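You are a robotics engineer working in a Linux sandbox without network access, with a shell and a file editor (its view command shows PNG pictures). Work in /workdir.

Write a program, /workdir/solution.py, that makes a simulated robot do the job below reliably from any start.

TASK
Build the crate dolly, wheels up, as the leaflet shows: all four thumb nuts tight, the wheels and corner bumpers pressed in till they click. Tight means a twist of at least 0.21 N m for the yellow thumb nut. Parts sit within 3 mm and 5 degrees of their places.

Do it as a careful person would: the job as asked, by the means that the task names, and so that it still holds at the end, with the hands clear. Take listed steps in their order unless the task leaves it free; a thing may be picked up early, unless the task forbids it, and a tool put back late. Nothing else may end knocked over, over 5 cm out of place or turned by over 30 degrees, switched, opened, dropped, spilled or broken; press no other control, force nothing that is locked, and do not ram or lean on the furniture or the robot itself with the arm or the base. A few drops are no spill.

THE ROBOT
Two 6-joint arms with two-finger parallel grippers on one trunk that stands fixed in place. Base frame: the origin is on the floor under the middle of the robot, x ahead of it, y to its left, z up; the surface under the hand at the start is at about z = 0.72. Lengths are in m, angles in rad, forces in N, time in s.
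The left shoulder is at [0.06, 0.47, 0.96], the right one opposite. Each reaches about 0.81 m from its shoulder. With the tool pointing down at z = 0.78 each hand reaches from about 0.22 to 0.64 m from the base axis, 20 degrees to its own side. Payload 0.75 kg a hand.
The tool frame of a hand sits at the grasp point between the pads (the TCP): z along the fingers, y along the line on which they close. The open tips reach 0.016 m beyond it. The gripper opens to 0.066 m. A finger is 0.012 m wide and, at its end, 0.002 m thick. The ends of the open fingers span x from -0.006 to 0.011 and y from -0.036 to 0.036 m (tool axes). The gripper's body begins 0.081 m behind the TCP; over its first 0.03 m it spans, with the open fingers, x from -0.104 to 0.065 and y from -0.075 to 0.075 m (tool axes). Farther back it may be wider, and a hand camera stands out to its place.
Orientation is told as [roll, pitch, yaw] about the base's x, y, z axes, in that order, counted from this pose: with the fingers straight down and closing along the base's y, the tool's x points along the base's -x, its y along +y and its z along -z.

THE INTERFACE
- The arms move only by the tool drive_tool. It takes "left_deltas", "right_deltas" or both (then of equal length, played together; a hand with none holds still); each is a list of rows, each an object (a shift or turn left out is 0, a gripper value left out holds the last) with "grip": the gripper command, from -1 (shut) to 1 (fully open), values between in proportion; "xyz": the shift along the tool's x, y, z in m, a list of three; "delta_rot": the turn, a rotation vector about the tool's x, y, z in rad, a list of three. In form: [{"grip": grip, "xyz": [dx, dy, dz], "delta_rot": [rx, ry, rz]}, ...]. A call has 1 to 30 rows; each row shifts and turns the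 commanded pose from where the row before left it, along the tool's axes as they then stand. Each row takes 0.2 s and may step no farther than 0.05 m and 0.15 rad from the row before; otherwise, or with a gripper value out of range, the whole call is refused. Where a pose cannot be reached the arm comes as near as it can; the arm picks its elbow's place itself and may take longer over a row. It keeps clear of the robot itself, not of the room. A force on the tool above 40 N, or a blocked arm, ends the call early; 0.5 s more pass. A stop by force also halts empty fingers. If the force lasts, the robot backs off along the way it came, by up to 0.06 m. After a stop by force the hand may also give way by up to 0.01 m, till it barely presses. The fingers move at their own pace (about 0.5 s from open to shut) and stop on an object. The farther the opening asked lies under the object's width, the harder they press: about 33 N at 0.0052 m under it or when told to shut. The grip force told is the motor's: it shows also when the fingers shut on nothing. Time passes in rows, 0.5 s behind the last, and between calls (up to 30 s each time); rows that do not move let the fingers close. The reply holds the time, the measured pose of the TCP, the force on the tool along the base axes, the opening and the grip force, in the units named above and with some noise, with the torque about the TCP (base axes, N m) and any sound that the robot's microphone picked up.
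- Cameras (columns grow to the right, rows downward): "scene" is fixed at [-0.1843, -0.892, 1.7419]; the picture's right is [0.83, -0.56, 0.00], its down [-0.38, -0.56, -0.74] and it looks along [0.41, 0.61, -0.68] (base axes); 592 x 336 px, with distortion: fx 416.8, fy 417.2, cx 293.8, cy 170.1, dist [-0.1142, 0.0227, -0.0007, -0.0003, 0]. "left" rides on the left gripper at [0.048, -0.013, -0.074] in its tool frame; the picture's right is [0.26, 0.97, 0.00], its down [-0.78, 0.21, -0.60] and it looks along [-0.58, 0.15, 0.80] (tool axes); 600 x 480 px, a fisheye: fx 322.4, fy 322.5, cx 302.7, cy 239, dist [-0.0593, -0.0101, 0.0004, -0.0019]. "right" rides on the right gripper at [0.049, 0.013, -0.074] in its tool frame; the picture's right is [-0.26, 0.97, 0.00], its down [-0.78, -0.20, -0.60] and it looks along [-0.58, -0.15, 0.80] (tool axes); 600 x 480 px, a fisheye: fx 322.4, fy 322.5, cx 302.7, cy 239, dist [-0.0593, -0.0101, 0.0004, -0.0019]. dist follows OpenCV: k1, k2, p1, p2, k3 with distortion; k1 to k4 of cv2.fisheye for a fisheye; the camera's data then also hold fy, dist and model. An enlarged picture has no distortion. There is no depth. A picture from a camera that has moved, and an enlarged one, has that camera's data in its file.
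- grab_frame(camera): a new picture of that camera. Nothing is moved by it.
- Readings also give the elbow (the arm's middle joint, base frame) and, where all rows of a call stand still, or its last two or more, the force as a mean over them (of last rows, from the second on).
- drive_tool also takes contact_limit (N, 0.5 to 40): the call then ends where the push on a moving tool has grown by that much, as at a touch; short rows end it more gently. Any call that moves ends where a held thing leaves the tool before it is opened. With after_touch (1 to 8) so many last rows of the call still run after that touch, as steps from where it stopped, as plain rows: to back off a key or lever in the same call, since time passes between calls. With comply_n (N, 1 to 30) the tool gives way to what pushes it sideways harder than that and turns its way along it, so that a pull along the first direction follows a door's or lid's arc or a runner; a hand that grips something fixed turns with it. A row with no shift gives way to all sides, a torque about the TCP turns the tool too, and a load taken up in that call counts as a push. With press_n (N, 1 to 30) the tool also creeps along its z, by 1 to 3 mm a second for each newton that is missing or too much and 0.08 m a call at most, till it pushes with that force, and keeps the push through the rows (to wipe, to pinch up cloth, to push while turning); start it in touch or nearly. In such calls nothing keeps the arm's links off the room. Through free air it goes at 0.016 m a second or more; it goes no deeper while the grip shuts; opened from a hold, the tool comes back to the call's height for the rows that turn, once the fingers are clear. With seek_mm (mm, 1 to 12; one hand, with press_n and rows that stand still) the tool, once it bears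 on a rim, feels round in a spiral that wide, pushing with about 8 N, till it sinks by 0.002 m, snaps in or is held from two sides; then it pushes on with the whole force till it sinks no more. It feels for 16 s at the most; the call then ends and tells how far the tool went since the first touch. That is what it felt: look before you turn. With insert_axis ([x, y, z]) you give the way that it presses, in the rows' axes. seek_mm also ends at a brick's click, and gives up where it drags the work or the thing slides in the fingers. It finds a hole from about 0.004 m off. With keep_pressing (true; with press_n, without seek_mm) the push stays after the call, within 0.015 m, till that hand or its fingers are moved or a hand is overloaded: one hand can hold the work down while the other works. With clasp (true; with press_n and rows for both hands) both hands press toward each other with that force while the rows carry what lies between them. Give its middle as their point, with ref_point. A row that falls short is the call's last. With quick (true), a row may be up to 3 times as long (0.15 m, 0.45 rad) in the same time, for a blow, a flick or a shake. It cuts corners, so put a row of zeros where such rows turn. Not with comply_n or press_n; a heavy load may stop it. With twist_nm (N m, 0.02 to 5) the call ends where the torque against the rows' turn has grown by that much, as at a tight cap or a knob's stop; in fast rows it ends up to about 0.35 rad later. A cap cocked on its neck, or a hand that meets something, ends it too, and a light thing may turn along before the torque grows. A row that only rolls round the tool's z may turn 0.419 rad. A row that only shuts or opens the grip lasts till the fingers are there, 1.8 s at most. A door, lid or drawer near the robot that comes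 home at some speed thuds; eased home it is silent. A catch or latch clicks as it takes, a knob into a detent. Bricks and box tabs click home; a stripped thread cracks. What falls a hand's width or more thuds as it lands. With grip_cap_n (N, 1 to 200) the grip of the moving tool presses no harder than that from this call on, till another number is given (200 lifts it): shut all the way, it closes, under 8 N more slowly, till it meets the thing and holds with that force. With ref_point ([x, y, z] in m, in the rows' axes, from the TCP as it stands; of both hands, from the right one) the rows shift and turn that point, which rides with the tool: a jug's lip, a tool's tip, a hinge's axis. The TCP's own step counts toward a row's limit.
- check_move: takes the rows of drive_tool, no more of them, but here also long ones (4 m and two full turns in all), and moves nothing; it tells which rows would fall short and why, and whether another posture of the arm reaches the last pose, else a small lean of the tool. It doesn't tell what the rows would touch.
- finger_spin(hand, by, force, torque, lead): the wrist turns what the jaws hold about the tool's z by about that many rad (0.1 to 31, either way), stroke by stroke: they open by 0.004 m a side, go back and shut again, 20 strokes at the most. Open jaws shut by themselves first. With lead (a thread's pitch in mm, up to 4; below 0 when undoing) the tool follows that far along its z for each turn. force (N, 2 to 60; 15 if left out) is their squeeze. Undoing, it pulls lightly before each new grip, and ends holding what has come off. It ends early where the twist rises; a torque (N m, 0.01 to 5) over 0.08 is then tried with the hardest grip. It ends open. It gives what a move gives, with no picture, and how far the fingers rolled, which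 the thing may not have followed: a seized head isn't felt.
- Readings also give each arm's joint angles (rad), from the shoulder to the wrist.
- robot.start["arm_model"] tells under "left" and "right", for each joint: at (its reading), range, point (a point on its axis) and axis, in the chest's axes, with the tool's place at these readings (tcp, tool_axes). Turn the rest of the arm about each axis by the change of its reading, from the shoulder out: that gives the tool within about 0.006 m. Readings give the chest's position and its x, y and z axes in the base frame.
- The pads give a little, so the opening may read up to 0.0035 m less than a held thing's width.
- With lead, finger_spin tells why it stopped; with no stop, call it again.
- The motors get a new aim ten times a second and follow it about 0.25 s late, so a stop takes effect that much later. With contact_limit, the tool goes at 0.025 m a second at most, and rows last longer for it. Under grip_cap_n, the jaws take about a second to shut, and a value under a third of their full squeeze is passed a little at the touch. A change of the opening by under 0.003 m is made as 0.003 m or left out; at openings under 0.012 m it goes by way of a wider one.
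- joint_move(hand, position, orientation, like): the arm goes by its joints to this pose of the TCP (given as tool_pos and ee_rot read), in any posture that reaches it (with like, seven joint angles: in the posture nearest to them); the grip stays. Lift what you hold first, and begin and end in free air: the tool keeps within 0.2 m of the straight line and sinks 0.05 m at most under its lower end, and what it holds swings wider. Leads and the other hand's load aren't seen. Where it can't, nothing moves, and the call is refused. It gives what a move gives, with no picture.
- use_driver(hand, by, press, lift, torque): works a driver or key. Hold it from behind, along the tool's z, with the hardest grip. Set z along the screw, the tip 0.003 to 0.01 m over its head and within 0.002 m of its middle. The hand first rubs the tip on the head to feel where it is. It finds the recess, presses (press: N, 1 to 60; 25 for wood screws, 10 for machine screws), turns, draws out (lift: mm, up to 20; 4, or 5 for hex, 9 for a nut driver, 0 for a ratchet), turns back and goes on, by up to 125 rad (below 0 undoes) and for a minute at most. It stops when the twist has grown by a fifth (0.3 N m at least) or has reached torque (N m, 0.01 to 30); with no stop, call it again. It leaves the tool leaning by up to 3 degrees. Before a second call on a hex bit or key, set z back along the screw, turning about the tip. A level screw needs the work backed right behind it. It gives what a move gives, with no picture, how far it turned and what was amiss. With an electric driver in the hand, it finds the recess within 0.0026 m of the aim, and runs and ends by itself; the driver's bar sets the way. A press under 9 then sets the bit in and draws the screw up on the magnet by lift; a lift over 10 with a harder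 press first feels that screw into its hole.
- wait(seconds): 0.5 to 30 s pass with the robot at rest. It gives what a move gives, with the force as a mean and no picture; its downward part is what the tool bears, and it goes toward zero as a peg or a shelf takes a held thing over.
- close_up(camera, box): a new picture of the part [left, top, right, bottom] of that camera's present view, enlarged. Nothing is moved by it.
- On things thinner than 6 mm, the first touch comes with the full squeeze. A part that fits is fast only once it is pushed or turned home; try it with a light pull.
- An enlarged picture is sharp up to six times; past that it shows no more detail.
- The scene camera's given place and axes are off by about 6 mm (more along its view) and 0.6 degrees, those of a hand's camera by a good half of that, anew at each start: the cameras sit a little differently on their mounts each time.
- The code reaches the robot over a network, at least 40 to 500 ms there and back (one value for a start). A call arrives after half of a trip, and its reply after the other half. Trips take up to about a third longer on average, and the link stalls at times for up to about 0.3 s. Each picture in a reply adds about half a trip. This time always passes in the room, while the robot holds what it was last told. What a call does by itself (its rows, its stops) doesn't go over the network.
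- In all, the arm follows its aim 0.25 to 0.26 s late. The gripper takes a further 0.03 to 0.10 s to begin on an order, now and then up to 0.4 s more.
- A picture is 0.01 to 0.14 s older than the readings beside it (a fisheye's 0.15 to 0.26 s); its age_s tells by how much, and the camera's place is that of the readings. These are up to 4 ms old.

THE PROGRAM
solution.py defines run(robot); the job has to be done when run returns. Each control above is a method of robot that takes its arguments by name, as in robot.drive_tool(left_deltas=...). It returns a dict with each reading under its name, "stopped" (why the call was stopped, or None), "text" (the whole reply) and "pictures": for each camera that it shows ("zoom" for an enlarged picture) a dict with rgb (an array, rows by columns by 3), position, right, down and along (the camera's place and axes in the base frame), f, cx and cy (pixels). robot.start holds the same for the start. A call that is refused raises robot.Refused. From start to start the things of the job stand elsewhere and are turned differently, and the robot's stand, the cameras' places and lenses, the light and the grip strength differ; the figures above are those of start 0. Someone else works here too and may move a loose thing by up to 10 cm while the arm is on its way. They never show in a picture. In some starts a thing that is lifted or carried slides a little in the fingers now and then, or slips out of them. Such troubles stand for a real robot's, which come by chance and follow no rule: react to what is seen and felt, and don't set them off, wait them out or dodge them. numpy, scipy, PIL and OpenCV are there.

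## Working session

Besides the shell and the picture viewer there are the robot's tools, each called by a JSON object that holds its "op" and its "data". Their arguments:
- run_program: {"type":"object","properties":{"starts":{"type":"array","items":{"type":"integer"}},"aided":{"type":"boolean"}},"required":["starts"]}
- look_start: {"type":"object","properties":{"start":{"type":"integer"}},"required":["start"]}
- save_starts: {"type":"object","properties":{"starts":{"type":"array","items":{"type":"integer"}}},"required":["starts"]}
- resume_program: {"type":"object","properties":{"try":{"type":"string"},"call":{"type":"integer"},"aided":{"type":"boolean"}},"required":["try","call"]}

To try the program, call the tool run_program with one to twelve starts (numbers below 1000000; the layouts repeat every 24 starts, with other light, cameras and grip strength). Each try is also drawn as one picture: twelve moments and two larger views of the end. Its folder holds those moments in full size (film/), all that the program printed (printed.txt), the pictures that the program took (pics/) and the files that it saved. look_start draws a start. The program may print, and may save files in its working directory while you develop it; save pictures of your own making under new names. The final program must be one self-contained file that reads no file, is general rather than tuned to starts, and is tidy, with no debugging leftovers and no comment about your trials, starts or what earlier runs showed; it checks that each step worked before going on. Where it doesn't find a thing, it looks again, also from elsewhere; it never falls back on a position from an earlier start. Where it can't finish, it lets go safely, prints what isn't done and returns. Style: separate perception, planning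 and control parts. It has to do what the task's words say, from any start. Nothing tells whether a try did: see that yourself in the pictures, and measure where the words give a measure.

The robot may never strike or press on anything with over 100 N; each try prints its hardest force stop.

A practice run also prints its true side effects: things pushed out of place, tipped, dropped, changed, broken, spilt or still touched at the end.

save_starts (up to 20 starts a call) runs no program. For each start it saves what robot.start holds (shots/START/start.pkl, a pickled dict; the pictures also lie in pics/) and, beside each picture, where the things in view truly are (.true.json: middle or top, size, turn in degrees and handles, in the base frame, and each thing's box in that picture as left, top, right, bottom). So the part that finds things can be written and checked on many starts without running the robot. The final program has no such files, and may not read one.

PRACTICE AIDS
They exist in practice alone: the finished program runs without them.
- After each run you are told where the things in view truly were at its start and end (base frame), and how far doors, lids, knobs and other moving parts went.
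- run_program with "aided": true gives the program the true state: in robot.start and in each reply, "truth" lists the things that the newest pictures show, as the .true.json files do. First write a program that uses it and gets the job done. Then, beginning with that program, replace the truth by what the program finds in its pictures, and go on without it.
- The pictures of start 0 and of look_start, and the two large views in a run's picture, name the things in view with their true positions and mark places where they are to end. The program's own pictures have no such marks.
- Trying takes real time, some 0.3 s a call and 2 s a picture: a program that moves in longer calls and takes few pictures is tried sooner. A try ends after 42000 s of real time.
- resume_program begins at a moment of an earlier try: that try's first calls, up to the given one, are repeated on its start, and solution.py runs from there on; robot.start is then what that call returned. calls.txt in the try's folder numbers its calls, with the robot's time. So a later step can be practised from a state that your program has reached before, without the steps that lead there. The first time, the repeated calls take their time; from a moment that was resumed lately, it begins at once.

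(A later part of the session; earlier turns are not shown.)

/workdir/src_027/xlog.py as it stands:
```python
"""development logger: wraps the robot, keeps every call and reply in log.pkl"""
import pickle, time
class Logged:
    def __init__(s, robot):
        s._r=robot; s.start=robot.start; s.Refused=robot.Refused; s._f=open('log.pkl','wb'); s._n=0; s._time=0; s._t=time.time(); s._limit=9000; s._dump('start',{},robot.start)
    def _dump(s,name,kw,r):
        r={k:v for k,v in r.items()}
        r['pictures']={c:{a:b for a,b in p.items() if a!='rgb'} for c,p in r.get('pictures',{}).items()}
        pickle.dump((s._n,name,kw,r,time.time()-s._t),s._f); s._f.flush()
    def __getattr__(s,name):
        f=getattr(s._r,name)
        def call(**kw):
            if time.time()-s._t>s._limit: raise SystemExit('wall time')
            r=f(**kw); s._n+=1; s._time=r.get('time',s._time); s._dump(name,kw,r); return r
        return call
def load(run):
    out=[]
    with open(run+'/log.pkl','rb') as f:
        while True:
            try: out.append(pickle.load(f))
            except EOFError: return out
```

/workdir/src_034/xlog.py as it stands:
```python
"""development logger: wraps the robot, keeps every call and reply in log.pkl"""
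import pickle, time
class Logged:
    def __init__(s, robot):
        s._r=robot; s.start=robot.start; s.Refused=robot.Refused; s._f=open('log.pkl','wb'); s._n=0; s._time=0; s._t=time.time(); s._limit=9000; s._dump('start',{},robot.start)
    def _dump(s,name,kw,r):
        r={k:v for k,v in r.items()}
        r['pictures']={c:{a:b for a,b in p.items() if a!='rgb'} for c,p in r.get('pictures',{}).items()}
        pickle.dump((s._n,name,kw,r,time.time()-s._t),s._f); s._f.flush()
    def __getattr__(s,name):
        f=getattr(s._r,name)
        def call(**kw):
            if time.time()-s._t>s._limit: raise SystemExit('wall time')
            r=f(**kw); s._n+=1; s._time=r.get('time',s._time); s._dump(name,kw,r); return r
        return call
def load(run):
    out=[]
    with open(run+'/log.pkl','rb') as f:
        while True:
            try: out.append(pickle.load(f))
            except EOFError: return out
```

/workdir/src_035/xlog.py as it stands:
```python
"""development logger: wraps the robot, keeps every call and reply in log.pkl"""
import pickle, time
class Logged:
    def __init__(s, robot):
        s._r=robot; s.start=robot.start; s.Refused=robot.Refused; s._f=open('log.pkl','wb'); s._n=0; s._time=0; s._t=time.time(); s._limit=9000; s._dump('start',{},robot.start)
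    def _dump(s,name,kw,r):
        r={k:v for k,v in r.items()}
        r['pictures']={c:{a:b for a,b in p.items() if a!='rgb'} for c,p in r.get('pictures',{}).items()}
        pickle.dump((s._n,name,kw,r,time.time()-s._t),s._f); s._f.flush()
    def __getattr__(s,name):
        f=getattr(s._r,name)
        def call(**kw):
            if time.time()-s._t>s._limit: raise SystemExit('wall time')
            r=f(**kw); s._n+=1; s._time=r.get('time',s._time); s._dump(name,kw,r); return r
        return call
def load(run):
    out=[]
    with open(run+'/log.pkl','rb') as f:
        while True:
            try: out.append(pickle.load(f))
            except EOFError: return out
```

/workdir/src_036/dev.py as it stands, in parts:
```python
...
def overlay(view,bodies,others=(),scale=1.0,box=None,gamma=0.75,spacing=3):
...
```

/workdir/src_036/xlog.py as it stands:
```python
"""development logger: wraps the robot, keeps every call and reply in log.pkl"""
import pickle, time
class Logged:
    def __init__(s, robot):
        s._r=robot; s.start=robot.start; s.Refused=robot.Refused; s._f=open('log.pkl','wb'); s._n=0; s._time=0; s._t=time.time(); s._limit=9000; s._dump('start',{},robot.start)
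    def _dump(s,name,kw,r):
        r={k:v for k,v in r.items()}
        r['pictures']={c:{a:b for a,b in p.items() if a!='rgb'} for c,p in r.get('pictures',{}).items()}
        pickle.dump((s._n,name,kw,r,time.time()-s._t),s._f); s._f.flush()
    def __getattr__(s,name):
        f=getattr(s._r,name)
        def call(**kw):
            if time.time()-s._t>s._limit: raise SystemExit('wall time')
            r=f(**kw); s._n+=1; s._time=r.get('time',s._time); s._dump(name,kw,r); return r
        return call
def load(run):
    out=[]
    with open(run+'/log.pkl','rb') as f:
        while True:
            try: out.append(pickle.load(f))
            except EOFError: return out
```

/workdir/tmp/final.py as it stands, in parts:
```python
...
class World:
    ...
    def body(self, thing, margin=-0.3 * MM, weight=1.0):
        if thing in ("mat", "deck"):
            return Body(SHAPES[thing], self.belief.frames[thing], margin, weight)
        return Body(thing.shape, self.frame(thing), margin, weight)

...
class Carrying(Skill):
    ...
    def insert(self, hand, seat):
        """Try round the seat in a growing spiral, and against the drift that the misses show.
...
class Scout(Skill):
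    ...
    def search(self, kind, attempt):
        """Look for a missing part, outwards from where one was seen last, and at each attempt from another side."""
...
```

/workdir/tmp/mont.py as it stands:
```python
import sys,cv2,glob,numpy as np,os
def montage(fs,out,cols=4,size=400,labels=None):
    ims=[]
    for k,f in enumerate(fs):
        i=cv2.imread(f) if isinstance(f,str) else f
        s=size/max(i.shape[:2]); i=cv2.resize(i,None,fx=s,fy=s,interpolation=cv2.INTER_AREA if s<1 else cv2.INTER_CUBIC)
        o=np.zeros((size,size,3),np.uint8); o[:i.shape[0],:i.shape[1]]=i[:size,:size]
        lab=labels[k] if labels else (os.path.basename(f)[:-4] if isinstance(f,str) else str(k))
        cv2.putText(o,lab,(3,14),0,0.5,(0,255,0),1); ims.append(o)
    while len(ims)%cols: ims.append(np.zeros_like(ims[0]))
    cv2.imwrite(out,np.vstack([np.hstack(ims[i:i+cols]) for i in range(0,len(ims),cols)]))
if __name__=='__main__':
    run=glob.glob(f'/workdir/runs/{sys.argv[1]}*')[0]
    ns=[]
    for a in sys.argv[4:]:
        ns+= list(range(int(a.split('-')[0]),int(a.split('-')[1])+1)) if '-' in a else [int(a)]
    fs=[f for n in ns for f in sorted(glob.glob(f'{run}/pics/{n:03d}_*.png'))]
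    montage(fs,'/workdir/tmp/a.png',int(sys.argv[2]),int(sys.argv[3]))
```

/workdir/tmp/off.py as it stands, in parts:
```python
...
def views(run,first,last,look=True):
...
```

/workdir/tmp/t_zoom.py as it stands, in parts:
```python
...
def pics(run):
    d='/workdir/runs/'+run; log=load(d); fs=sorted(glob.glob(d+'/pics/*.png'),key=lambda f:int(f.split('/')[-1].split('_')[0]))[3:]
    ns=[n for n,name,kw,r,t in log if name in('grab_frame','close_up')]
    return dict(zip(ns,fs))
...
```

```bash
cd /workdir/runs/037_start144; awk '$1>=102 && $1<=141' x.txt | grep "anchor deck\|MISS\|lined" | cut -c1-140 | sed 's/  */ /g'; cd ../../tmp; cat off.py t_o.py t_zoom.py; python3 t_zoom.py 2>&1 | tail -1
```

```text
102 anchor deck 0.80 472 [-0.3 0.6 -0.3 -0.8 -0.5 0.5] 
102 MISS 2 offset [ 0.1 -1. 0. ] drift [1.5 1.5 0. ] landing [ 2.3 0.6 26.9]
104 anchor deck 0.78 489 [-0.2 1.4 -0.1 -2.2 2. -1.1] 
110 lined up [ 0.5 0.3 1.3 2.2 0. -1.8]
112 anchor deck 0.77 471 [ 0. 0.6 -0. 0. -0.8 -0.4] 
112 MISS 3 offset [0.7 1. 0. ] drift [1.5 1.5 0. ] landing [ 1.6 1. 26.7]
114 anchor deck 0.74 507 [-0.1 0.3 -0.2 -1.3 1. -0.1] 
117 lined up [-0.4 0.4 0.4 1.9 1.5 2.8]
119 anchor deck 0.76 498 [-0.3 0.5 -0.2 -0.5 0. 0.5] 
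119 MISS 4 offset [-1.4 -0.2 0. ] drift [1.5 1.5 0. ] landing [-0.2 0.4 26.7]
121 anchor deck 0.69 444 [ 0.2 0.2 0.3 -1. -1.3 0.9] 
124 lined up [-0. 0.4 1.5 2.7 -0.2 1.1]
126 anchor deck 0.78 481 [-0. 0.2 -0.5 -0.1 0.3 0.3] 
126 MISS 5 offset [ 1.3 -0.8 0. ] drift [1.5 1.5 0. ] landing [ 1.4 0.3 26.8]
128 anchor deck 0.75 504 [-0.3 0.2 0.3 -0.7 -0. -0.6] 
129 lined up [ 0.4 -0. -0.3 -2.9 2.9 -4.4]
131 anchor deck 0.76 484 [-0.2 0.5 -0.4 -0.5 -0.1 0.1] 
131 MISS 6 offset [-0.4 1.7 0. ] drift [1.5 1.5 0. ] landing [ 0.3 3.3 26.7]
133 anchor deck 0.77 484 [ 0.2 -0.1 0.1 -0.6 0.5 -0.4] 
139 lined up [ 0.5 0.2 0. 0. -0.7 -2.7]
141 anchor deck 0.77 491 [-0.4 0.2 -0.3 0.2 -0.2 1.2] 
141 MISS 7 offset [-0.9 -1.6 0. ] drift [1.5 1.5 0. ] landing [ 0.9 -1. 26.8]
import sys,glob,pickle,json,time
sys.path.insert(0,'/workdir/src'); sys.path.insert(0,'/workdir/tmp')
from p10_job import *
import devlog
from xlog import load
from dev import overlay
from mont import montage
from t_zoom import pics
from t_h23 import clean
cv2.setNumThreads(1)
class Fake:
    def grab_frame(s,camera): return {'pictures':{camera:s.pic}}
def pic(f):
    p=json.load(open(f[:-4]+'.json')); p['rgb']=cv2.imread(f)[:,:,::-1].copy(); return p
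def talk(on=True): devlog.S.f=sys.stdout if on else None
def upgrade(job):
    for p in job.world.parts: p.__dict__.setdefault('tumbled',False); p.__dict__.setdefault('jaws',.066); p.__dict__.setdefault('absences',0)
    job.world.__dict__.setdefault('dropped',set()); job.world.__dict__.setdefault('absent',[]); job.rig.__dict__.setdefault('clicked',False)
    job.planner.__dict__.setdefault('impasses',round(job.planner.__dict__.pop('slack',0)*1000)); job.planner.__dict__.setdefault('may_improvise',False)
    for h in job.rig.hands.values():
        if not hasattr(h,"drift"): h.drift=np.zeros(3); h.trim=np.zeros((2,6))
    job.sight.__dict__.setdefault("gains",{c:np.ones(3) for c in ("left","right","scene")})
    return job
def views(run,first,last,look=True):
    d='/workdir/runs/'+run; P=pics(run) if glob.glob(d+'/pics/*') else {}
    cks=[int(f[-8:-4]) for f in glob.glob(d+'/s[0-9]*.pkl')]
    k=max(c for c in cks if c<first); job=upgrade(pickle.load(open(d+'/s%04d.pkl'%k,'rb'))); job.rig.robot=r=Fake()
    for n,name,kw,rep,t in load(d):
        if k<n<=last:
            if name=='grab_frame':
                if kw['camera']=='scene': continue
                r.pic=pic(P[n]) if P else dict(rep['pictures'][kw['camera']],rgb=clean(d,n))
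                if r.pic['rgb'] is None: continue
                v=job.sight.look(job.rig.hands[kw['camera']])
                if n>=first: yield n,job,v
            elif 'left_width' in rep: job.rig.read(rep)
def at(run,call):
    return list(views(run,call,call))[-1][1:]
def over(view,kind,frame): return overlay(view,[Body(SHAPES[kind],frame)],())
def tilt(f): return angle_between(f[:3,2],EZ)/DEG
# t_o.py x0,y0,x1,y1 cols RUN_startS:call ... : crops of the overlays saved in the run (last overlay of each call)
import sys,glob,cv2,numpy as np
box=[2*int(x) for x in sys.argv[1].split(',')]; cols=int(sys.argv[2]); ims=[]
for a in sys.argv[3:]:
    run,n=a.split(':')[:2]; fs=sorted(glob.glob('/workdir/runs/%s/o%04d_*.jpg'%(run,int(n))),key=__import__('os').path.getmtime)
    im=cv2.imread(fs[0])[box[1]:box[3],box[0]:box[2]]; im=np.uint8(255*(im/255.)**0.6); w=1600//cols; im=cv2.resize(im,(w,w*im.shape[0]//im.shape[1]),interpolation=cv2.INTER_AREA)
    cv2.putText(im,a[9:],(5,20),0,.6,(0,0,255),2); ims.append(im)
while len(ims)%cols: ims.append(ims[0]*0)
cv2.imwrite('a.png',np.vstack([np.hstack(ims[i:i+cols]) for i in range(0,len(ims),cols)]))
import sys,glob,cv2,numpy as np
sys.path.insert(0,'/workdir/src'); sys.path.insert(0,'/workdir/tmp')
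from xlog import load
from mont import montage
def pics(run):
    d='/workdir/runs/'+run; log=load(d); fs=sorted(glob.glob(d+'/pics/*.png'),key=lambda f:int(f.split('/')[-1].split('_')[0]))[3:]
    ns=[n for n,name,kw,r,t in log if name in('grab_frame','close_up')]
    return dict(zip(ns,fs))
if __name__=='__main__':
    P=pics(sys.argv[1]); box=[int(v) for v in sys.argv[2].split(',')]
    ns=[int(a) for a in sys.argv[3:]]
    montage([cv2.imread(P[n])[box[1]:box[3],box[0]:box[2]] for n in ns],'/workdir/tmp/a.png',min(3,len(ns)),400,[str(n) for n in ns])
IndexError: list index out of range
```

```bash
cd /workdir/tmp; cat > t_x.py <<'E'
from off import *
ims=[]
run='037_start144'
for n,job,v in views(run,85,150):
    if n in (85,148):
        im=overlay(v,[job.world.body('deck')]+[job.world.body(p) for p in job.world.parts if p.seat],()); ims.append(im)
ims.insert(1,cv2.imread(sorted(glob.glob('/workdir/runs/%s/o0119*'%run))[0]))
ims.append(cv2.imread(pics(run)[150]))
ims=[np.uint8(255*(cv2.resize(i,(800,640),interpolation=cv2.INTER_AREA)/255.)**.7) for i in ims]
cv2.imwrite('a.png',np.vstack([np.hstack(ims[:2]),np.hstack(ims[2:])]))
E
python3 t_x.py
```

```text
(no output)
```

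View /workdir/tmp/a.png

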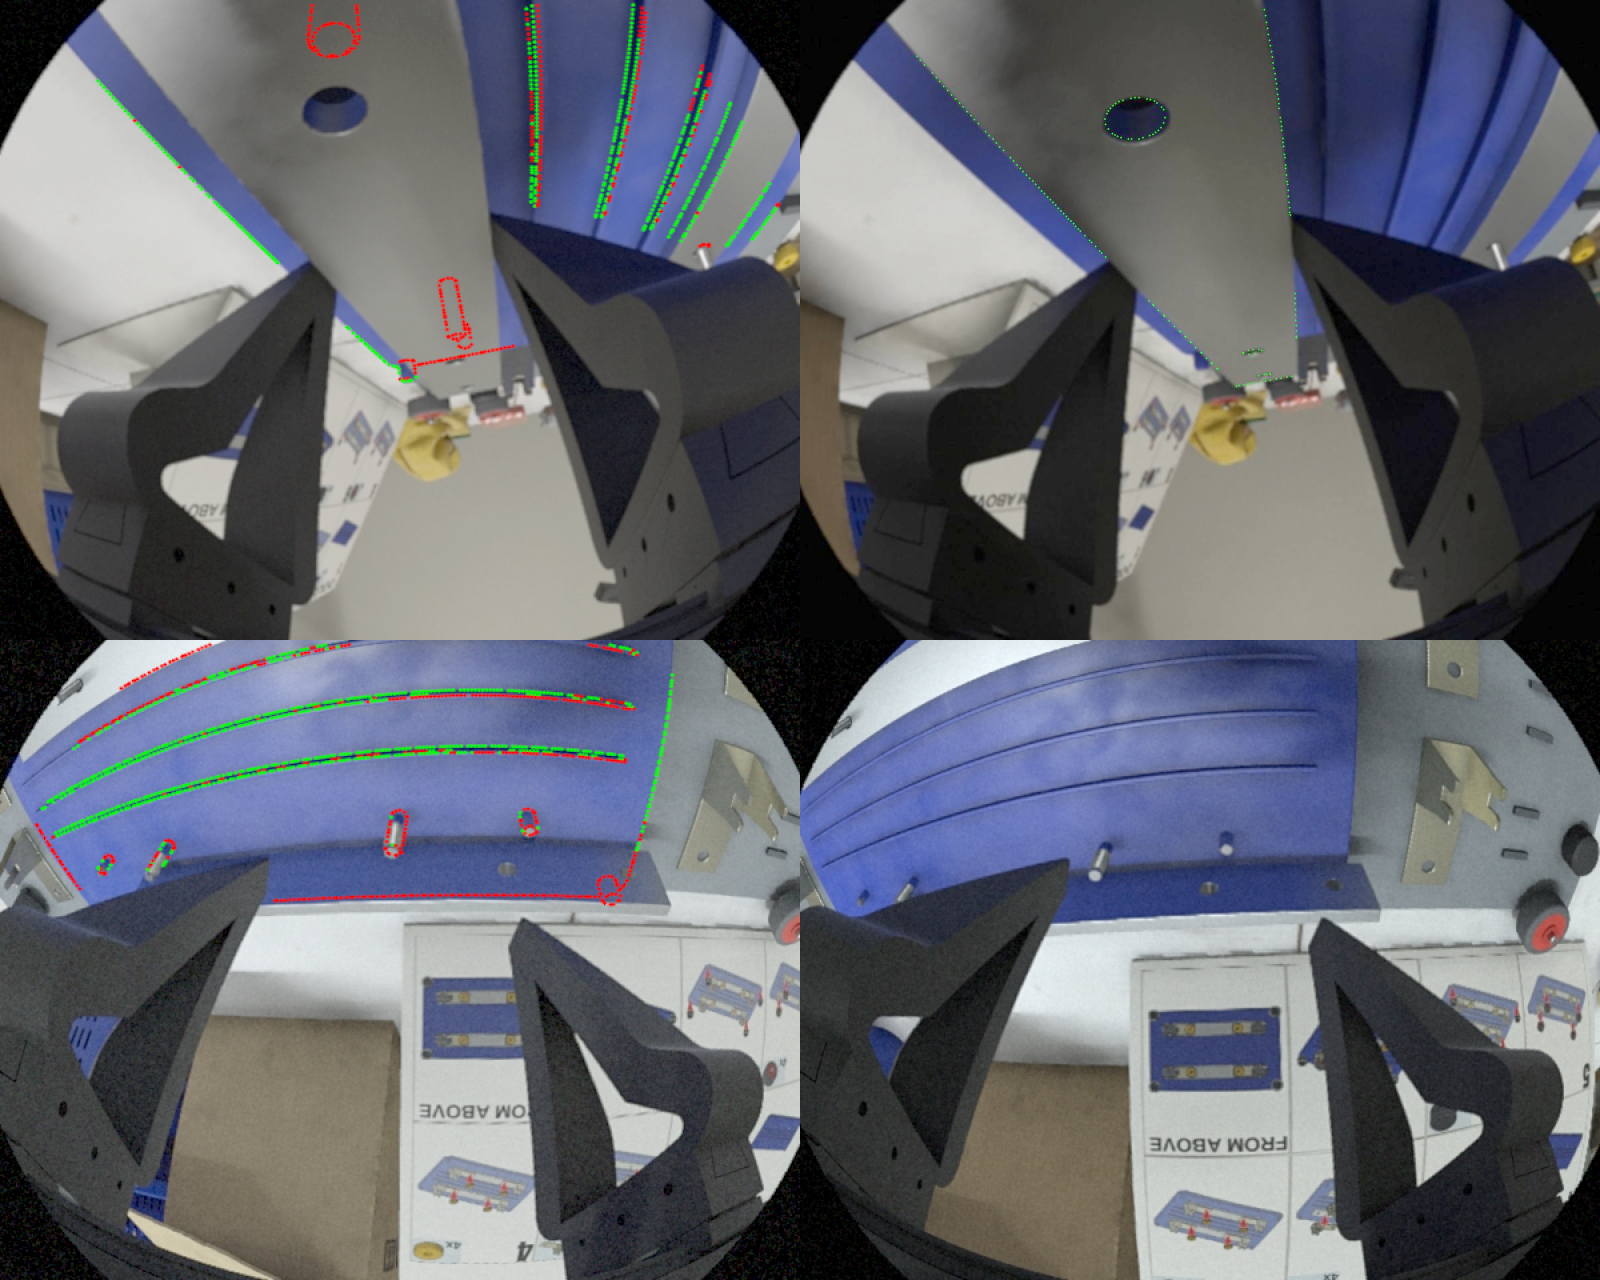

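```bash
cd /workdir/tmp; python3 - <<'E'
import glob,re
for run in ('025','026','033','034','037'):
    out=[]
    for d in sorted(glob.glob(f'/workdir/runs/{run}_*')):
        cur=None;res=[]
        for l in open(d+'/x.txt'):
            if ' STEP ' in l:
                m=re.search(r'carry (\w+) brace .* grip (\d+) .* to (near|far)',l)
                cur=[m.group(1)[0]+m.group(2)+m.group(3)[0],0] if m else None
                if cur: res.append(cur)
            elif cur and ' MISS ' in l and 'LARGE' not in l: cur[1]+=1
        out.append(d[-3:]+':'+','.join('%s=%d'%tuple(r) for r in res))
    print(' '.join(out))
E
cat ../src/p7_room.py | sed -n 1,160p; grep -n "def lose" -B3 -A22 ../src/p4b_world.py
```

```text
100:l5n=0,l9f=0 101:l7n=0,l8f=0 102:r5n=0,r5f=0 103:l6n=0,l6f=0 104:r5n=1,r6f=0 105:r5n=0,r9f=0 106:r5n=0,r5f=1 107:r5n=0,r9f=1 t96:r5n=1,r9f=1 t97:r7f=5,r5n=3 t98:r5n=0,r9f=7,r6f=0 t99:l6n=0,r7f=0
108:l6n=0,r7f=0 109:r6f=4,r5n=0 110:l7n=0,l7f=0 111:l6n=0,l7f=1 112:l6n=0,l7n=0,l7f=0,l8f=1,l7f=0 113:r5n=1,l7f=0 114:l6n=2,l6f=0 115:r6n=0,r6f=0,r5f=5 116:l5n=0,l9f=1 117:r5n=0,r6f=8,r7f=0 118:r5n=0,r6f=1 119:r6n=0,r7f=0
112:l6n=0,r7f=1 115:r6n=0,r6f=0 120:r5n=0,r9f=0 121:r7f=1,r5n=5 122:r5n=0,r9f=7 123:l6n=5,l7f=0 124:l5n=0,l9f=8,l9f=3 125:l7n=0,l8f=0 126:r5n=0,r5f=0 127:l6n=0,l6f=0,l7f=1 128:r7n=2,r6f=0 129:r5n=1,r9f=1
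130:r6n=1,r5f=2 131:r5n=1,r9f=3 132:l6n=0,r7f=0 133:r6f=1,r5n=0 134:l7n=1,l7f=0,l6f=0 135:l6n=0,l7f=0 136:l6n=0,l7f=2 137:r5n=0,r7f=0 138:l6n=2,l7f=0,l8f=0,l3f=0,l2f=0,l6f=0,l7f=1 139:r6n=0,r6f=0 140:l5n=0,l9f=0 141:r5n=0,r6f=0
144:r5n=0,r9f=8 154:r5n=0,r5f=0 155:r5n=2,r9f=2 156:l6n=0,r7f=0 157:r6f=0,r5n=0 158:l7n=0,l7f=2 159:l6n=0,l7f=1 160:l6n=0,l7f=1 161:r5n=0,r7f=0 162:l6n=0,l7f=1 163:r6n=1,r6f=0 164:l5n=1,l9f=0,l7f=0
from p0_base import *
from p1b_kit import *
from p2_kin import *
from p4b_world import *
# ======================================================================
# Planning: the room that the hand needs, and ways to hold the parts
# ======================================================================


def outline_points(corners, spacing):
    """Points along a closed outline."""
    corners = np.asarray(corners, float)
    return np.vstack([np.linspace(a, b, math.ceil(np.linalg.norm(b - a) / spacing), endpoint=False)
                      for a, b in zip(corners, np.roll(corners, -1, axis=0))])


def frame_points(x, y, z, spacing):
    return outline_points([(x[0], y[0], z), (x[1], y[0], z), (x[1], y[1], z), (x[0], y[1], z)], spacing)


def finger_points(width, levels=(15.7, 11, 6, 0, -7, -15, -25, -35, -48, -64)):
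    sections = np.array([(-64, -29, 29, 7, 34), (-48, -23, 29, 6, 28), (-35, -18, 21, 4.8, 23.3),
                         (15.7, 0.2, 10, 0, 1.8)])
    rings = []
    for z in levels:
        back, front, inner, outer = (np.interp(z, sections[:, 0], column) for column in sections[:, 1:].T)
        rings.append(frame_points((back, front), (inner, outer), z, 6 + (16 - z) / 12))
    one = millimetres(np.vstack(rings)) + (0, width / 2, 0)
    return np.vstack([one, one * (1, -1, 1)])


def body_points(side):
    """The hand behind the fingers: rail, camera, motor, the block at its back, and the wrist."""
    camera = (0, 26) if side == "right" else (-26, 0)
    boxes = [((-20, 16), (-75, 75), (-70, -96)), ((46, 65), camera, (-72, -92)),
             ((-35, 30), (-20, 20), (-110, -150)), ((-104, -66), (-22, 22), (-92, -135))]
    rings = [frame_points(x, y, z, 19) for x, y, levels in boxes for z in levels]
    return millimetres(np.vstack(rings + [circle(38, z, 10) for z in (-170, -200, -225)]))


BODY_POINTS = {side: body_points(side) for side in ("left", "right")}


class Relief:
    """The height of all that is on the table, grown sideways a little, some more, and widely."""

    CELL = 2 * MM
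    LOW, HIGH = np.array([-0.1, -0.9]), np.array([1.0, 0.9])
    TIGHT, ROOMY, WIDE = range(3)

    def __init__(self, world, without=()):
        self.axes = [np.arange(low, high, self.CELL, dtype=np.float32) for low, high in zip(self.LOW, self.HIGH)]
        heights = self.surroundings(world.mat)
        heights[self.axes[0] < TRUNK_FRONT] = TRUNK_TOP
        held = [part for part in world.parts if part.held]
        for body in (world.body("mat"), *world.bodies(without=(*without, *held))):
            for solid in body.shape.solids:
                self.draw(heights, solid, body.frame)
        self.maps = [cv2.dilate(heights, cv2.getStructuringElement(cv2.MORPH_ELLIPSE, (size, size)))
                     for size in (3, 7, 11)]
        x, y = self.grid(inverse(world.mat))
        self.maps[self.WIDE] = np.maximum(self.maps[self.WIDE], np.float32(TABLE_TOP + CLUTTER * (np.abs(y) > 0.48)))
        x, y = self.grid(np.eye(4))
        for chain in world.belief.chains.values():
            self.maps[self.WIDE][np.hypot(x - chain.shoulder[0], y - chain.shoulder[1]) < 0.09] = chain.shoulder[2]

    def grid(self, frame):
        x, y = self.axes[0][:, None], self.axes[1][None, :]
        return [a * x + b * y + (c * MAT_TOP + d) for a, b, c, d in frame[:2].astype(np.float32)]

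    def surroundings(self, mat):
        """The table, with the leaflet and the crates that stand behind the mat and the carton to its right."""
        x, y = self.grid(inverse(mat))
        behind, beside = x - np.where((y > 0.03) & (y < 0.46), 0.208, 0.27), np.minimum(x + 0.09, -0.72 - y)
        return (TABLE_TOP + np.clip(5 * np.maximum(behind, beside), 0, 0.4)).astype(np.float32)

    def draw(self, heights, solid, frame):
        corners = carry(frame, solid.corners)[:, :2]
        low = np.maximum(np.floor((corners.min(0) - self.LOW) / self.CELL).astype(int), 0)
        high = np.maximum(np.ceil((corners.max(0) - self.LOW) / self.CELL).astype(int) + 1, 0)
        window = tuple(slice(a, b) for a, b in zip(low, high))
        x, y = self.axes[0][window[0], None], self.axes[1][None, window[1]]
        top, bottom = np.full(heights[window].shape, np.inf), np.full(heights[window].shape, -np.inf)
        for a, b, c, d in solid.planes @ inverse(frame):
            level = (0.5 * self.CELL * math.hypot(a, b) - d - a * x - b * y) / (c if abs(c) > 1e-6 else 1e-6)
            if c > -1e-6:
                top = np.minimum(top, level)
            else:
                bottom = np.maximum(bottom, level)
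        heights[window] = np.where(top >= bottom, np.maximum(top, heights[window]), heights[window])

    def gaps(self, frames, points, grown):
        """For each frame, the least height of the points that ride on it over what is below them."""
        placed = frames[..., :3, :3] @ points.T + frames[..., :3, 3:]
        rows, columns = (np.clip((placed[..., k, :] - self.LOW[k]) / self.CELL + 0.5, 0, len(self.axes[k]) - 1)
                         .astype(np.int32) for k in (0, 1))
        return (placed[..., 2, :] - self.maps[grown][rows, columns]).min(-1)

    def crowding(self, frames, points, least):
        """A cost for small things that come near others; endless where they would touch."""
        tight, roomy = (self.gaps(frames, points, grown) for grown in (self.TIGHT, self.ROOMY))
        return np.where(tight < least, np.inf, 1.5 * ramp(roomy, least, least - 5 * MM))


def tool_pose(yaw, pitch, tips=(0, 0, 0), depth=0.0):
    """The fingertips pass this point by the depth; a pitch leans the hand to the side of its camera."""
    axes = about_z(yaw * DEG) @ about_y(-pitch * DEG) @ DOWN
    return pose(tips - axes @ (TIP_MIDDLE, 0, TIP - depth), axes)


class Grip:
    """A way to hold a part: the tool's pose in the part's frame, and the width between the pads."""

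    def __init__(self, tool, width, cost=0.0):
        self.tool, self.width, self.cost = tool, width, cost
        self.opening = min(width + 15 * MM, FULL_WIDTH)
        self.fingers = np.vstack([finger_points(self.opening), finger_points(width, (15.7, 11))])


def grip_from_above(yaw, pitch, middle, lowest, width, cost=0.0):
    """The pads lie round this middle, and no corner of a fingertip is lower than told."""
    depth = (middle[2] - lowest - 4.9 * abs(math.sin(pitch * DEG))) / math.cos(pitch * DEG)
    return Grip(tool_pose(yaw, pitch, millimetres(middle), depth * MM), width * MM, cost)


def turning_grips(height, width, depth):
    """Grips for a round part that lies on its side or upside down."""
    return [Grip(tool_pose(0, side * pitch, (0, 0, height * MM), reach * MM), width * MM, 1.0)
            for side in (1, -1) for pitch, reach in ((45, 3), (90, 5), (135, depth))]


def make_grips():
    pitches = (0, 8, 16, 24, 31, 38, 45, -12, -24)
    upright = pose(axes=Z_TO_X.T)
    return {
        "brace": [grip_from_above(-90, pitch, (0, y, 4), 1.5, 39.8, cost)
                  for y, cost in ((0, 0.5), (23, 0)) for pitch in pitches[:5]],
        "fork": [grip_from_above(yaw, pitch, (0, -3, 27), 20, 32.6, cost)
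                 for yaw, cost in ((-90, 0), (90, 1)) for pitch in pitches],
        "nut": [grip_from_above(0, pitch, (0, 0, 11), lowest, 29.4, cost)
                for lowest, cost in ((3, 0), (7, 1.5)) for pitch in pitches] + turning_grips(11, 29.4, 0),
        "bumper": [grip_from_above(0, pitch, (0, 0, 12), lowest, 36, cost)
                   for lowest, cost in ((5, 0), (9, 1.5)) for pitch in pitches] + turning_grips(10.5, 36, 4),
        "wheel": [Grip(upright @ tool_pose(90, 0, (0, 0, reach * MM)), 20.2 * MM, cost)
                  for reach, cost in ((11, 0), (15, 1))]
                 + [Grip(tool_pose(0, pitch, depth=6 * MM), 2 * WHEEL_RADIUS, 0.5) for pitch in range(-85, 91, 5)],
    }


def spins(count):
    return np.array([pose(axes=about_z(2 * math.pi * k / count)) for k in range(count)])


def skews(middle):
    """Small turns of the hand about this point of a part, which the closing jaws then force on the part."""
    return [twisted(np.eye(4), np.array([0, 0, 0, 0, roll, yaw]) * DEG, middle)
            for roll in (-13, 0, 13) for yaw in (-18, 0, 18) if roll or yaw]


def edge_skews():
99-        self.parts.remove(part)
100-        self.last_seen[part.kind] = self.frame(part)[:3, 3]
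101-
102:    def lose(self, part):
103-        """Forget a part that may have fallen."""
104-        self.forget(part)
105-        self.dropped.add(part.kind)
106-
107-    def miss(self, part):
108-        """Forget a part that the hand did not find in its place."""
109-        self.forget(part)
110-        part.absences += 1
111-        self.absent.append(part)
112-
113-    def is_at(self, part, kind, frame):
114-        middles = carry(frame, MIDDLES[kind]), carry(self.frame(part), MIDDLES[kind])
115-        return part.kind == kind and distance(*middles) < 15 * MM
116-
117-    def seat(self, part, seat, rise=0.0):
118-        part.carrier, part.local = "deck", shifted(seat.local, rise * EZ)
119-        part.seat, seat.part, seat.done = seat, part, seat.kind in ("brace", "fork")
120-        if not self.wants(part.kind):
121-            self.parts = [other for other in self.parts if other.seat or other.kind != part.kind]
122-
123-    def wants(self, kind):
124-        return any(seat.kind == kind and not seat.part for seat in self.seats)
```

```bash
cd /workdir/tmp; python3 - <<'E'
import glob,re,numpy as np
np.set_printoptions(precision=1,suppress=True)
vec=lambda s:np.array([float(x) for x in s.split()])
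for run in ('025','026','033','034','037'):
    for d in sorted(glob.glob(f'/workdir/runs/{run}_*')):
        cur=None;res=[]
        for l in open(d+'/x.txt'):
            if ' STEP ' in l or 'TROUBLE' in l:
                m=re.search(r'carry (\w+) brace .* grip (\d+) .* to (near|far)',l)
                cur=dict(n=m.group(1)[0]+m.group(2)+m.group(3)[0],miss=0,tw=[],held=0,down=None,land=[]) if m else None
                if cur: res.append(cur)
            elif cur:
                v=re.findall(r'\[([^\]]*)\]',l)
                if ' MISS ' in l and 'LARGE' not in l: cur['miss']+=1;cur['land'].append(vec(v[2])[:2])
                if 'gripped' in l: cur['held']=1
                if 'anchor deck' in l and cur['held'] and v: cur['tw'].append(vec(v[0]))
                if ' down ' in l: cur['down']=vec(v[0])
                if 'verify' in l: cur['ver']=vec(v[0])
        for c in res:
            if c['miss']>=3: print(d[-3:],c['n'],c['miss'],'first y',np.array(c['tw'])[:3,1],'sum',np.sum(c['tw'][:-1],0)[:2],'verify',c['tw'][-1][:2],'down',c['down'],'land',' '.join('%.1f,%.1f'%tuple(x) for x in c['land']))
E
grep -n "def brace_shape" -A12 ../src/p1b_kit.py; grep -n "def deck_shape" -A32 ../src/p1b_kit.py; sed -n 8,26p ../src/p1b_kit.py
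```

```text
t97 r7f 5 first y [ 0.6  0.2 -0.1] sum [1.6 3. ] verify [0.8 0.2] down [1.1 0.4 7.2] land 1.8,1.5 0.7,-1.3 2.3,0.9 2.4,2.6 -0.2,0.6
t97 r5n 3 first y [-0.  -0.8 -0.4] sum [ 0.9 -1.7] verify [-0.2  0.2] down [0.7 0.3 7.1] land 1.5,1.0 0.7,0.1 0.7,0.1
t98 r9f 7 first y [ 0.3 -0.   0.5] sum [1.7 6.8] verify [0.2 0.5] down [ 2.2 26.4 17.2] land 0.7,2.5 1.5,2.0 0.5,0.1 -3.0,0.9 1.7,-0.3 -0.2,2.2 -1.8,-1.2
109 r6f 4 first y [ 2.2 -0.   0.2] sum [0. 4.] verify [0.  0.3] down [0.8 0.2 3.9] land 2.1,2.2 0.2,2.2 1.6,-1.2 1.3,0.4
115 r5f 5 first y [0.7 0.5 0.1] sum [4.  1.4] verify [1.2 0.7] down [1.4 2.8 6.8] land -1.1,0.6 1.0,2.0 0.3,2.0 -2.6,-1.0 2.0,-1.3
117 r6f 8 first y [-0.4  0.9  0.8] sum [-0.1  7.1] verify [-0.1  0.5] down [ 1.6 26.6 13. ] land 1.6,2.2 0.0,0.3 0.5,-0.2 0.9,0.9 -1.6,-1.8 1.9,2.2 -0.8,0.4 -0.6,-1.5
121 r5n 5 first y [-0.9 -0.6 -0. ] sum [-0.1 -1.1] verify [0.7 0.3] down [ 1.6  0.9 14.9] land 1.1,0.4 -0.3,0.5 0.8,-0.6 1.2,3.3 -1.7,0.6
122 r9f 7 first y [ 0.1  0.  -0.5] sum [1.5 2.4] verify [-0.4 -0.5] down [1.6 0.7 6.5] land -0.3,2.2 0.6,-0.2 0.8,-0.1 0.9,1.0 -1.4,1.2 2.0,0.0 -0.6,1.8
123 l6n 5 first y [0.5 0.8 0.2] sum [4.  2.7] verify [0.  0.3] down [ 1.3  1.5 13.7] land 3.1,-2.0 -0.8,1.4 -1.1,-3.9 0.3,0.3 -1.6,-0.1
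124 l9f 8 first y [-1.2 -0.3 -2. ] sum [ 1.5 -5.6] verify [ 0.1 -0.4] down [ 1.6 26.5 13.9] land 1.3,-0.0 -1.6,-0.3 2.2,-2.1 0.3,-0.3 -1.0,-0.1 1.1,-1.2 0.7,0.9 -0.0,-1.6
124 l9f 3 first y [-2.  -0.4 -1.4] sum [ 0.4 -3.5] verify [-0.2 -0.2] down [0.9 1.1 1.7] land -0.1,-1.7 0.1,-1.6 1.4,-1.4
131 r9f 3 first y [-0.4 -0.3  0.2] sum [2.7 1.5] verify [1.5 1.7] down [ 1.   0.6 14.4] land 0.7,2.3 1.3,2.5 -1.0,-0.1
144 r9f 8 first y [1.3 2.2 0.6] sum [-1.6 10.4] verify [-0.4  0.2] down [ 1.3 26.8  6.2] land 3.2,2.7 0.9,2.2 2.3,0.6 1.6,1.0 -0.2,0.4 1.4,0.3 0.3,3.3 0.9,-1.0
73:def brace_shape():
74-    """Origin in the middle of the underside; y along it."""
75-    shape = Shape()
76-    shape.box(np.r_[-BRACE_HALF, 0], np.r_[BRACE_HALF, BRACE_THICKNESS])
77-    shape.edges[:, 17] += 1.5 * (np.abs(shape.edges[:, 1]) > 154.9 * MM)
78-    shape.colour, shape.weight = "dark", 3.0
79-    for y in (-PIN, -STUD, STUD, PIN):
80-        shape.mark(4.2 * MM, pose((0, y, BRACE_THICKNESS)))
81-    return shape
82-
83-
84-def fork_shape():
85-    """Origin under the hole between the cheeks; the tail points along -y."""
33:def deck_shape():
34-    """Origin in the middle of the face that carries the studs; y along the rows."""
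35-    shape = Shape("blue", step=1.5 * MM)
36-    shape.loft([rounded_rectangle(*(DECK_HALF - inset), 16 * MM - inset, z)
37-                for inset, z in ((0, -SLAB), (0, -0.8 * MM), (0.8 * MM, 0))], ())
38-    on_corner = (np.abs(shape.edges[:, :2]) > DECK_HALF - 16 * MM).all(1)
39-    shape.edges = shape.edges[on_corner | (shape.edges[:, 2] > -0.99 * SLAB)]
40-    for half in DECK_HALF - 16 * MM * np.eye(2):
41-        lips = Shape("blue", step=1.5 * MM)
42-        lips.box(np.r_[-half, -DECK_THICKNESS], np.r_[half, -SLAB])
43-        shape.edges = np.vstack([shape.edges, lips.edges[lips.edges[:, 2] < -1.01 * SLAB]])
44-        shape.solids += lips.solids
45-    shape.colour, shape.weight = None, 0.12
46-    for x in (-28, 0, 28):
47-        shape.box(millimetres((x - 0.6, -180, 0)), millimetres((x + 0.6, 180, 4)))
48-    shape.step, shape.weight = 0.7 * MM, 2.0
49-    for sx, sy in CORNERS:
50-        for x, y, radius, height, chamfer in ((ROW, STUD, 3.8 * MM, STUD_HEIGHT, 0.7 * MM),
51-                                              (ROW, PIN, 3.75 * MM, 12.4 * MM, 1.05 * MM),
52-                                              (PEG_X, PEG_Y, 5.7 * MM, PEG_HEIGHT, 1.2 * MM)):
53-            shape.lathe([(radius, 0), (radius, height - chamfer), (radius - chamfer, height)],
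54-                        (2,), pose((sx * x, sy * y, 0)))
55-    return shape
56-
57-
58-def fixtures_shape():
59-    """The blocks for the braces and the chocks for the wheels, from the middle of the mat's top."""
60-    shape = Shape("dark", weight=0.5)
61-    for middle, half, height in FIXTURES:
62-        shape.box(np.r_[middle - half, 0], np.r_[middle + half, height])
63-    return shape
64-
65-

TABLE_TOP = 0.720
MAT_THICKNESS, DECK_THICKNESS, SLAB = 6 * MM, 16 * MM, 10 * MM
MAT_TOP = TABLE_TOP + MAT_THICKNESS
ROW, STUD, PIN = 66 * MM, 72 * MM, 135 * MM
PEG_X, PEG_Y = 112 * MM, 187 * MM
DECK_HALF = np.array([125, 200]) * MM
STUD_HEIGHT, PEG_HEIGHT = 26 * MM, 12.8 * MM
BRACE_HALF = np.array([19.9, 155]) * MM
BRACE_THICKNESS, PLATE_THICKNESS = 8 * MM, 3 * MM
WHEEL_RADIUS, AXLE_REACH, AXLE_HEIGHT = 25 * MM, 19 * MM, 33.5 * MM
NUT_HEIGHT, BUMPER_HEIGHT = 16 * MM, 21 * MM
TIP = 15.7 * MM
TIP_MIDDLE = 5 * MM
PADS = np.array([TIP_MIDDLE, 0, 9 * MM])
FULL_WIDTH = 66 * MM
TRUNK_FRONT, TRUNK_TOP = 0.177, 0.842
CORNERS = [(sx, sy) for sx in (1, -1) for sy in (1, -1)]
Z_TO_X = np.array([[0.0, 0, 1], [1, 0, 0], [0, 1, 0]])
```

```bash
cd /workdir/tmp; python3 - <<'E'
from t_zoom import *
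P=pics('037_start144'); ns=[55,80,82,85,95,102,112,119,126,131,141,61]
montage([np.uint8(255*(cv2.imread(P[n])[(30 if n>61 else 0):(150 if n>61 else 120),195:315]/255.)**.6) for n in ns],'a.png',6,260,[str(n) for n in ns])
E
grep "anchor" ../runs/037_start144/x.txt | awk '$1<=82 || ($1>=148 && $1<=200)' | sed 's/  */ /g' | awk '{printf "%s | ", $0} NR%2==0 {print ""}' | cut -c1-170 | head -44
```

```text
5 anchor deck 0.59 581 [-8.5 4.9 -1. -5.8 -3.5 22.7]  | 5 anchor mat 0.55 127 [-0.1 -0.7 0.2 0.7 -3.1 -1.3]  | 
7 anchor deck 0.64 605 [0.9 1.8 1.2 4.1 1.8 5.8]  | 7 anchor mat 0.66 251 [-1.4 -0.2 -0.6 -0.8 2.4 0.3]  | 
9 anchor deck 0.69 76 [-0.4 -0.2 -0.8 -2.5 5.9 3.7]  | 9 anchor mat 0.67 266 [ 0.6 -0.4 -0.3 -2.7 -4.1 1.7]  | 
11 anchor mat 0.72 84 [-1.9 -2.7 -0.8 -5.4 7.1 -0.2]  | 13 anchor mat 0.55 80 [-0.8 0.2 -0.8 0.4 3.3 -1.4]  | 
15 anchor deck 0.66 156 [ 0.9 1.7 -2. 0.1 2. 3.2]  | 15 anchor mat 0.66 145 [ 0.9 -0.3 -0.9 -2.9 -2. -1.5]  | 
17 anchor deck 0.63 95 [ -2.1 -1.5 0.2 3.2 -0.1 -11.6]  | 17 anchor mat 0.80 120 [ 0.1 1. 0.2 0.1 -1.7 3.1]  | 
19 anchor mat 0.78 69 [-0.1 0.1 -0.2 -1.2 0.9 1.4]  | 22 anchor deck 0.61 549 [ -0.9 -2.2 -0.4 6.6 -31.7 -7.3]  | 
22 anchor mat 0.65 136 [ 0.9 0.3 0.7 -1. -0.8 0.2]  | 24 anchor deck 0.71 599 [ 1. -0.1 0.5 -1.7 2.4 -1.9]  | 
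24 anchor mat 0.81 256 [-0.7 -0.9 1.5 -2. 0.7 2.7]  | 26 anchor deck 0.72 112 [ 0.1 0.4 -0.6 3.3 2.1 -2.9]  | 
26 anchor mat 0.79 285 [0.5 0. 0.5 0.7 0.5 1. ]  | 28 anchor mat 0.80 115 [-0.3 0.8 -0.7 2.8 2.8 -0.9]  | 
30 anchor mat 0.60 112 [-0. -0.3 -0.8 0.3 0.8 1.3]  | 32 anchor deck 0.67 185 [ 0. -0.8 -1. 1.3 -2.4 -2.1]  | 
32 anchor mat 0.78 200 [ 0.7 0.4 -0.3 1.5 -0.3 0.5]  | 34 anchor deck 0.52 152 [ 0.1 2.3 4. -3. -6.8 3.7]  | 
34 anchor mat 0.78 119 [-0.5 -1.1 -1.5 -1.7 2.9 -2. ] doubt 1 | 36 anchor mat 0.67 82 [ 0.2 -0.3 -0. 1. -0.6 -0.9]  | 
40 anchor deck 0.60 334 [ 1.8 2.6 0.2 4.9 -3.9 1.8]  | 40 anchor mat 0.79 147 [-0.4 -0.7 -0.3 -2.3 1.3 -1.3]  | 
42 anchor deck 0.66 261 [ 0.1 0.8 -0.6 0.6 0.5 1.6]  | 42 anchor mat 0.82 115 [-0.3 -0.7 -0.4 -2.1 2. -1.2]  | 
53 anchor deck 0.68 463 [ 0.8 1.4 1.2 -1.4 -3.3 -3.3]  | 53 anchor mat 0.75 107 [ 0. -0.3 -0.5 -0.3 1. -4. ]  | 
55 anchor deck 0.60 591 [-0.1 1.2 -0.2 -0.7 0.2 -1.1]  | 55 anchor mat 0.70 103 [ 0.1 -0.3 -0.5 -0.3 1.1 -3.6]  | 
61 anchor deck 0.66 655 [-0.1 0.9 0.2 0.3 -0.3 -1.8]  | 61 anchor mat 0.71 64 [-0.9 0.5 -0.6 -0.2 1. -4.4]  | 
64 anchor deck 0.57 1058 [ 0.9 0.5 0.9 -3.1 4.1 -1.3]  | 64 anchor mat 0.72 107 [ 0.1 -0.1 -0.5 0.2 0. -2.4]  | 
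68 anchor deck 0.63 395 [-1.6 3. 0.3 -1.1 -2.7 -2.5]  | 68 anchor mat 0.76 112 [-0.4 0.3 0. 0.6 1.7 1. ]  | 
70 anchor deck 0.61 292 [ 0.3 1.9 0.8 1.7 -2.1 -5.2]  | 70 anchor mat 0.77 91 [-0.3 -0.1 -0.1 -0.2 2.5 -1.9]  | 
80 anchor deck 0.64 438 [ 0. 1.3 -0.9 -3.2 -7.2 -6.9] doubt 2 | 82 anchor deck 0.76 489 [-0.2 2.2 -0.9 -5. 2.4 8.3]  | 
148 anchor deck 0.55 840 [ -1.6 -6.8 -1.1 5.2 -16.7 -2.1] doubt 4 | 148 anchor mat 0.56 45 [-1.5 0.4 -2.2 -0. 7.7 5.2]  | 
150 anchor deck 0.50 721 [-1.7 -1.9 -0.2 -0.2 3.1 1.8]  | 150 anchor mat 0.81 75 [ 1.3 1.2 0.2 0.2 -1.6 0. ]  | 
152 anchor deck 0.55 794 [ 0.4 -0.4 1.3 1.6 8.3 2.4]  | 152 anchor mat 0.79 93 [ 1. 0.5 0.4 -1.4 -1.5 -1.2]  | 
154 anchor deck 0.47 815 [ -3.5 -0.4 1.6 3.5 -22.1 4.4] doubt 4 | 154 anchor mat 0.68 159 [-1.2 0.8 -1.3 -6.7 15.3 8.6] doubt 2 | 
156 anchor deck 0.42 292 [ 1.4 0.4 -6.6 9.4 7.4 -7.4] doubt 2 | 160 anchor deck 0.64 667 [ 1.4 0.3 -0.8 1. 12.7 -8.6]  | 
160 anchor mat 0.85 66 [ 0.9 0. 0.8 1.6 -3.9 1. ]  | 162 anchor deck 0.60 764 [ 2. 0. 1.1 -1.2 12.5 -3.3] doubt 2 | 
162 anchor mat 0.68 71 [ 1.3 0.6 0.4 3.1 -5.4 2.6]  | 164 anchor deck 0.48 827 [-0.5 0.3 -0.3 -1.9 -1.4 -2.2]  | 
164 anchor mat 0.61 118 [ 0.2 0.5 0.6 2.3 -1.1 0.3]  | 166 anchor deck 0.48 800 [ 0.1 -0.3 1.1 6.9 2.8 1.8]  | 
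166 anchor mat 0.70 336 [-0.8 -0. 0.3 0.5 2.7 2.7]  | 169 anchor deck 0.56 809 [-0.6 -0. -0. -1.3 -2.7 3.4]  | 
169 anchor mat 0.74 363 [-0. 0.1 0.7 -0.5 0.5 -1.7]  | 171 anchor deck 0.53 203 [-1.2 -0.9 -2.5 2. -1. 3.5]  | 
171 anchor mat 0.81 203 [ 1. 0. 0.1 1.2 -2.3 -1.6]  | 173 anchor deck 0.49 146 [-1.7 0.9 0.5 -1. -4.9 14.1] doubt 1 | 
173 anchor mat 0.80 108 [ 0.1 -0.8 -0.3 0.1 -1.3 -6.6]  | 175 anchor deck 0.46 101 [ 0.6 -0. 0.3 -1.2 -2.9 -2.5]  | 
175 anchor mat 0.76 380 [-1.3 0.1 -0.2 1.5 -0.5 0.2]  | 177 anchor mat 0.66 123 [-0.1 -0.6 -1.2 0.4 1.5 0.4]  | 
179 anchor mat 0.77 72 [ 0.5 -0.6 -0.3 0.4 -1.8 -0.3]  | 181 anchor mat 0.84 104 [-0.7 -0. -0.1 -0.1 1.7 0.3]  | 
184 anchor deck 0.51 181 [-0.7 0.7 -2.1 -0.5 3.1 6. ]  | 184 anchor mat 0.82 121 [ 1.3 -0.5 -0.7 -0.8 -2.7 -3.9]  | 
186 anchor deck 0.77 93 [-0.7 -0.3 -0.9 0.6 -0.6 -4.1]  | 186 anchor mat 0.83 126 [-0.1 0.3 1.1 -0.7 -1.1 0.4]  | 
188 anchor deck 0.74 73 [ 0.3 0.4 -0.3 0.1 2.1 1.8]  | 188 anchor mat 0.73 324 [-0.4 -0.3 -0.5 -0.3 -2.6 2. ]  | 
190 anchor mat 0.71 80 [-0.7 -0.7 -0.9 -1.6 2.8 -2. ]  | 192 anchor mat 0.86 75 [ 0.1 -0.3 -0.4 -2.3 -0. 0.1]  | 
194 anchor mat 0.74 88 [-1.2 -0.9 -0.5 -2.3 4.3 -0.5]  | 198 anchor mat 0.86 60 [-1. -1.8 -0.2 -6.4 3.2 2.4] doubt 2 | 
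200 anchor deck 0.60 550 [ 1.1 3.7 -0.9 -0.4 3.5 0.3] doubt 2 | 
```

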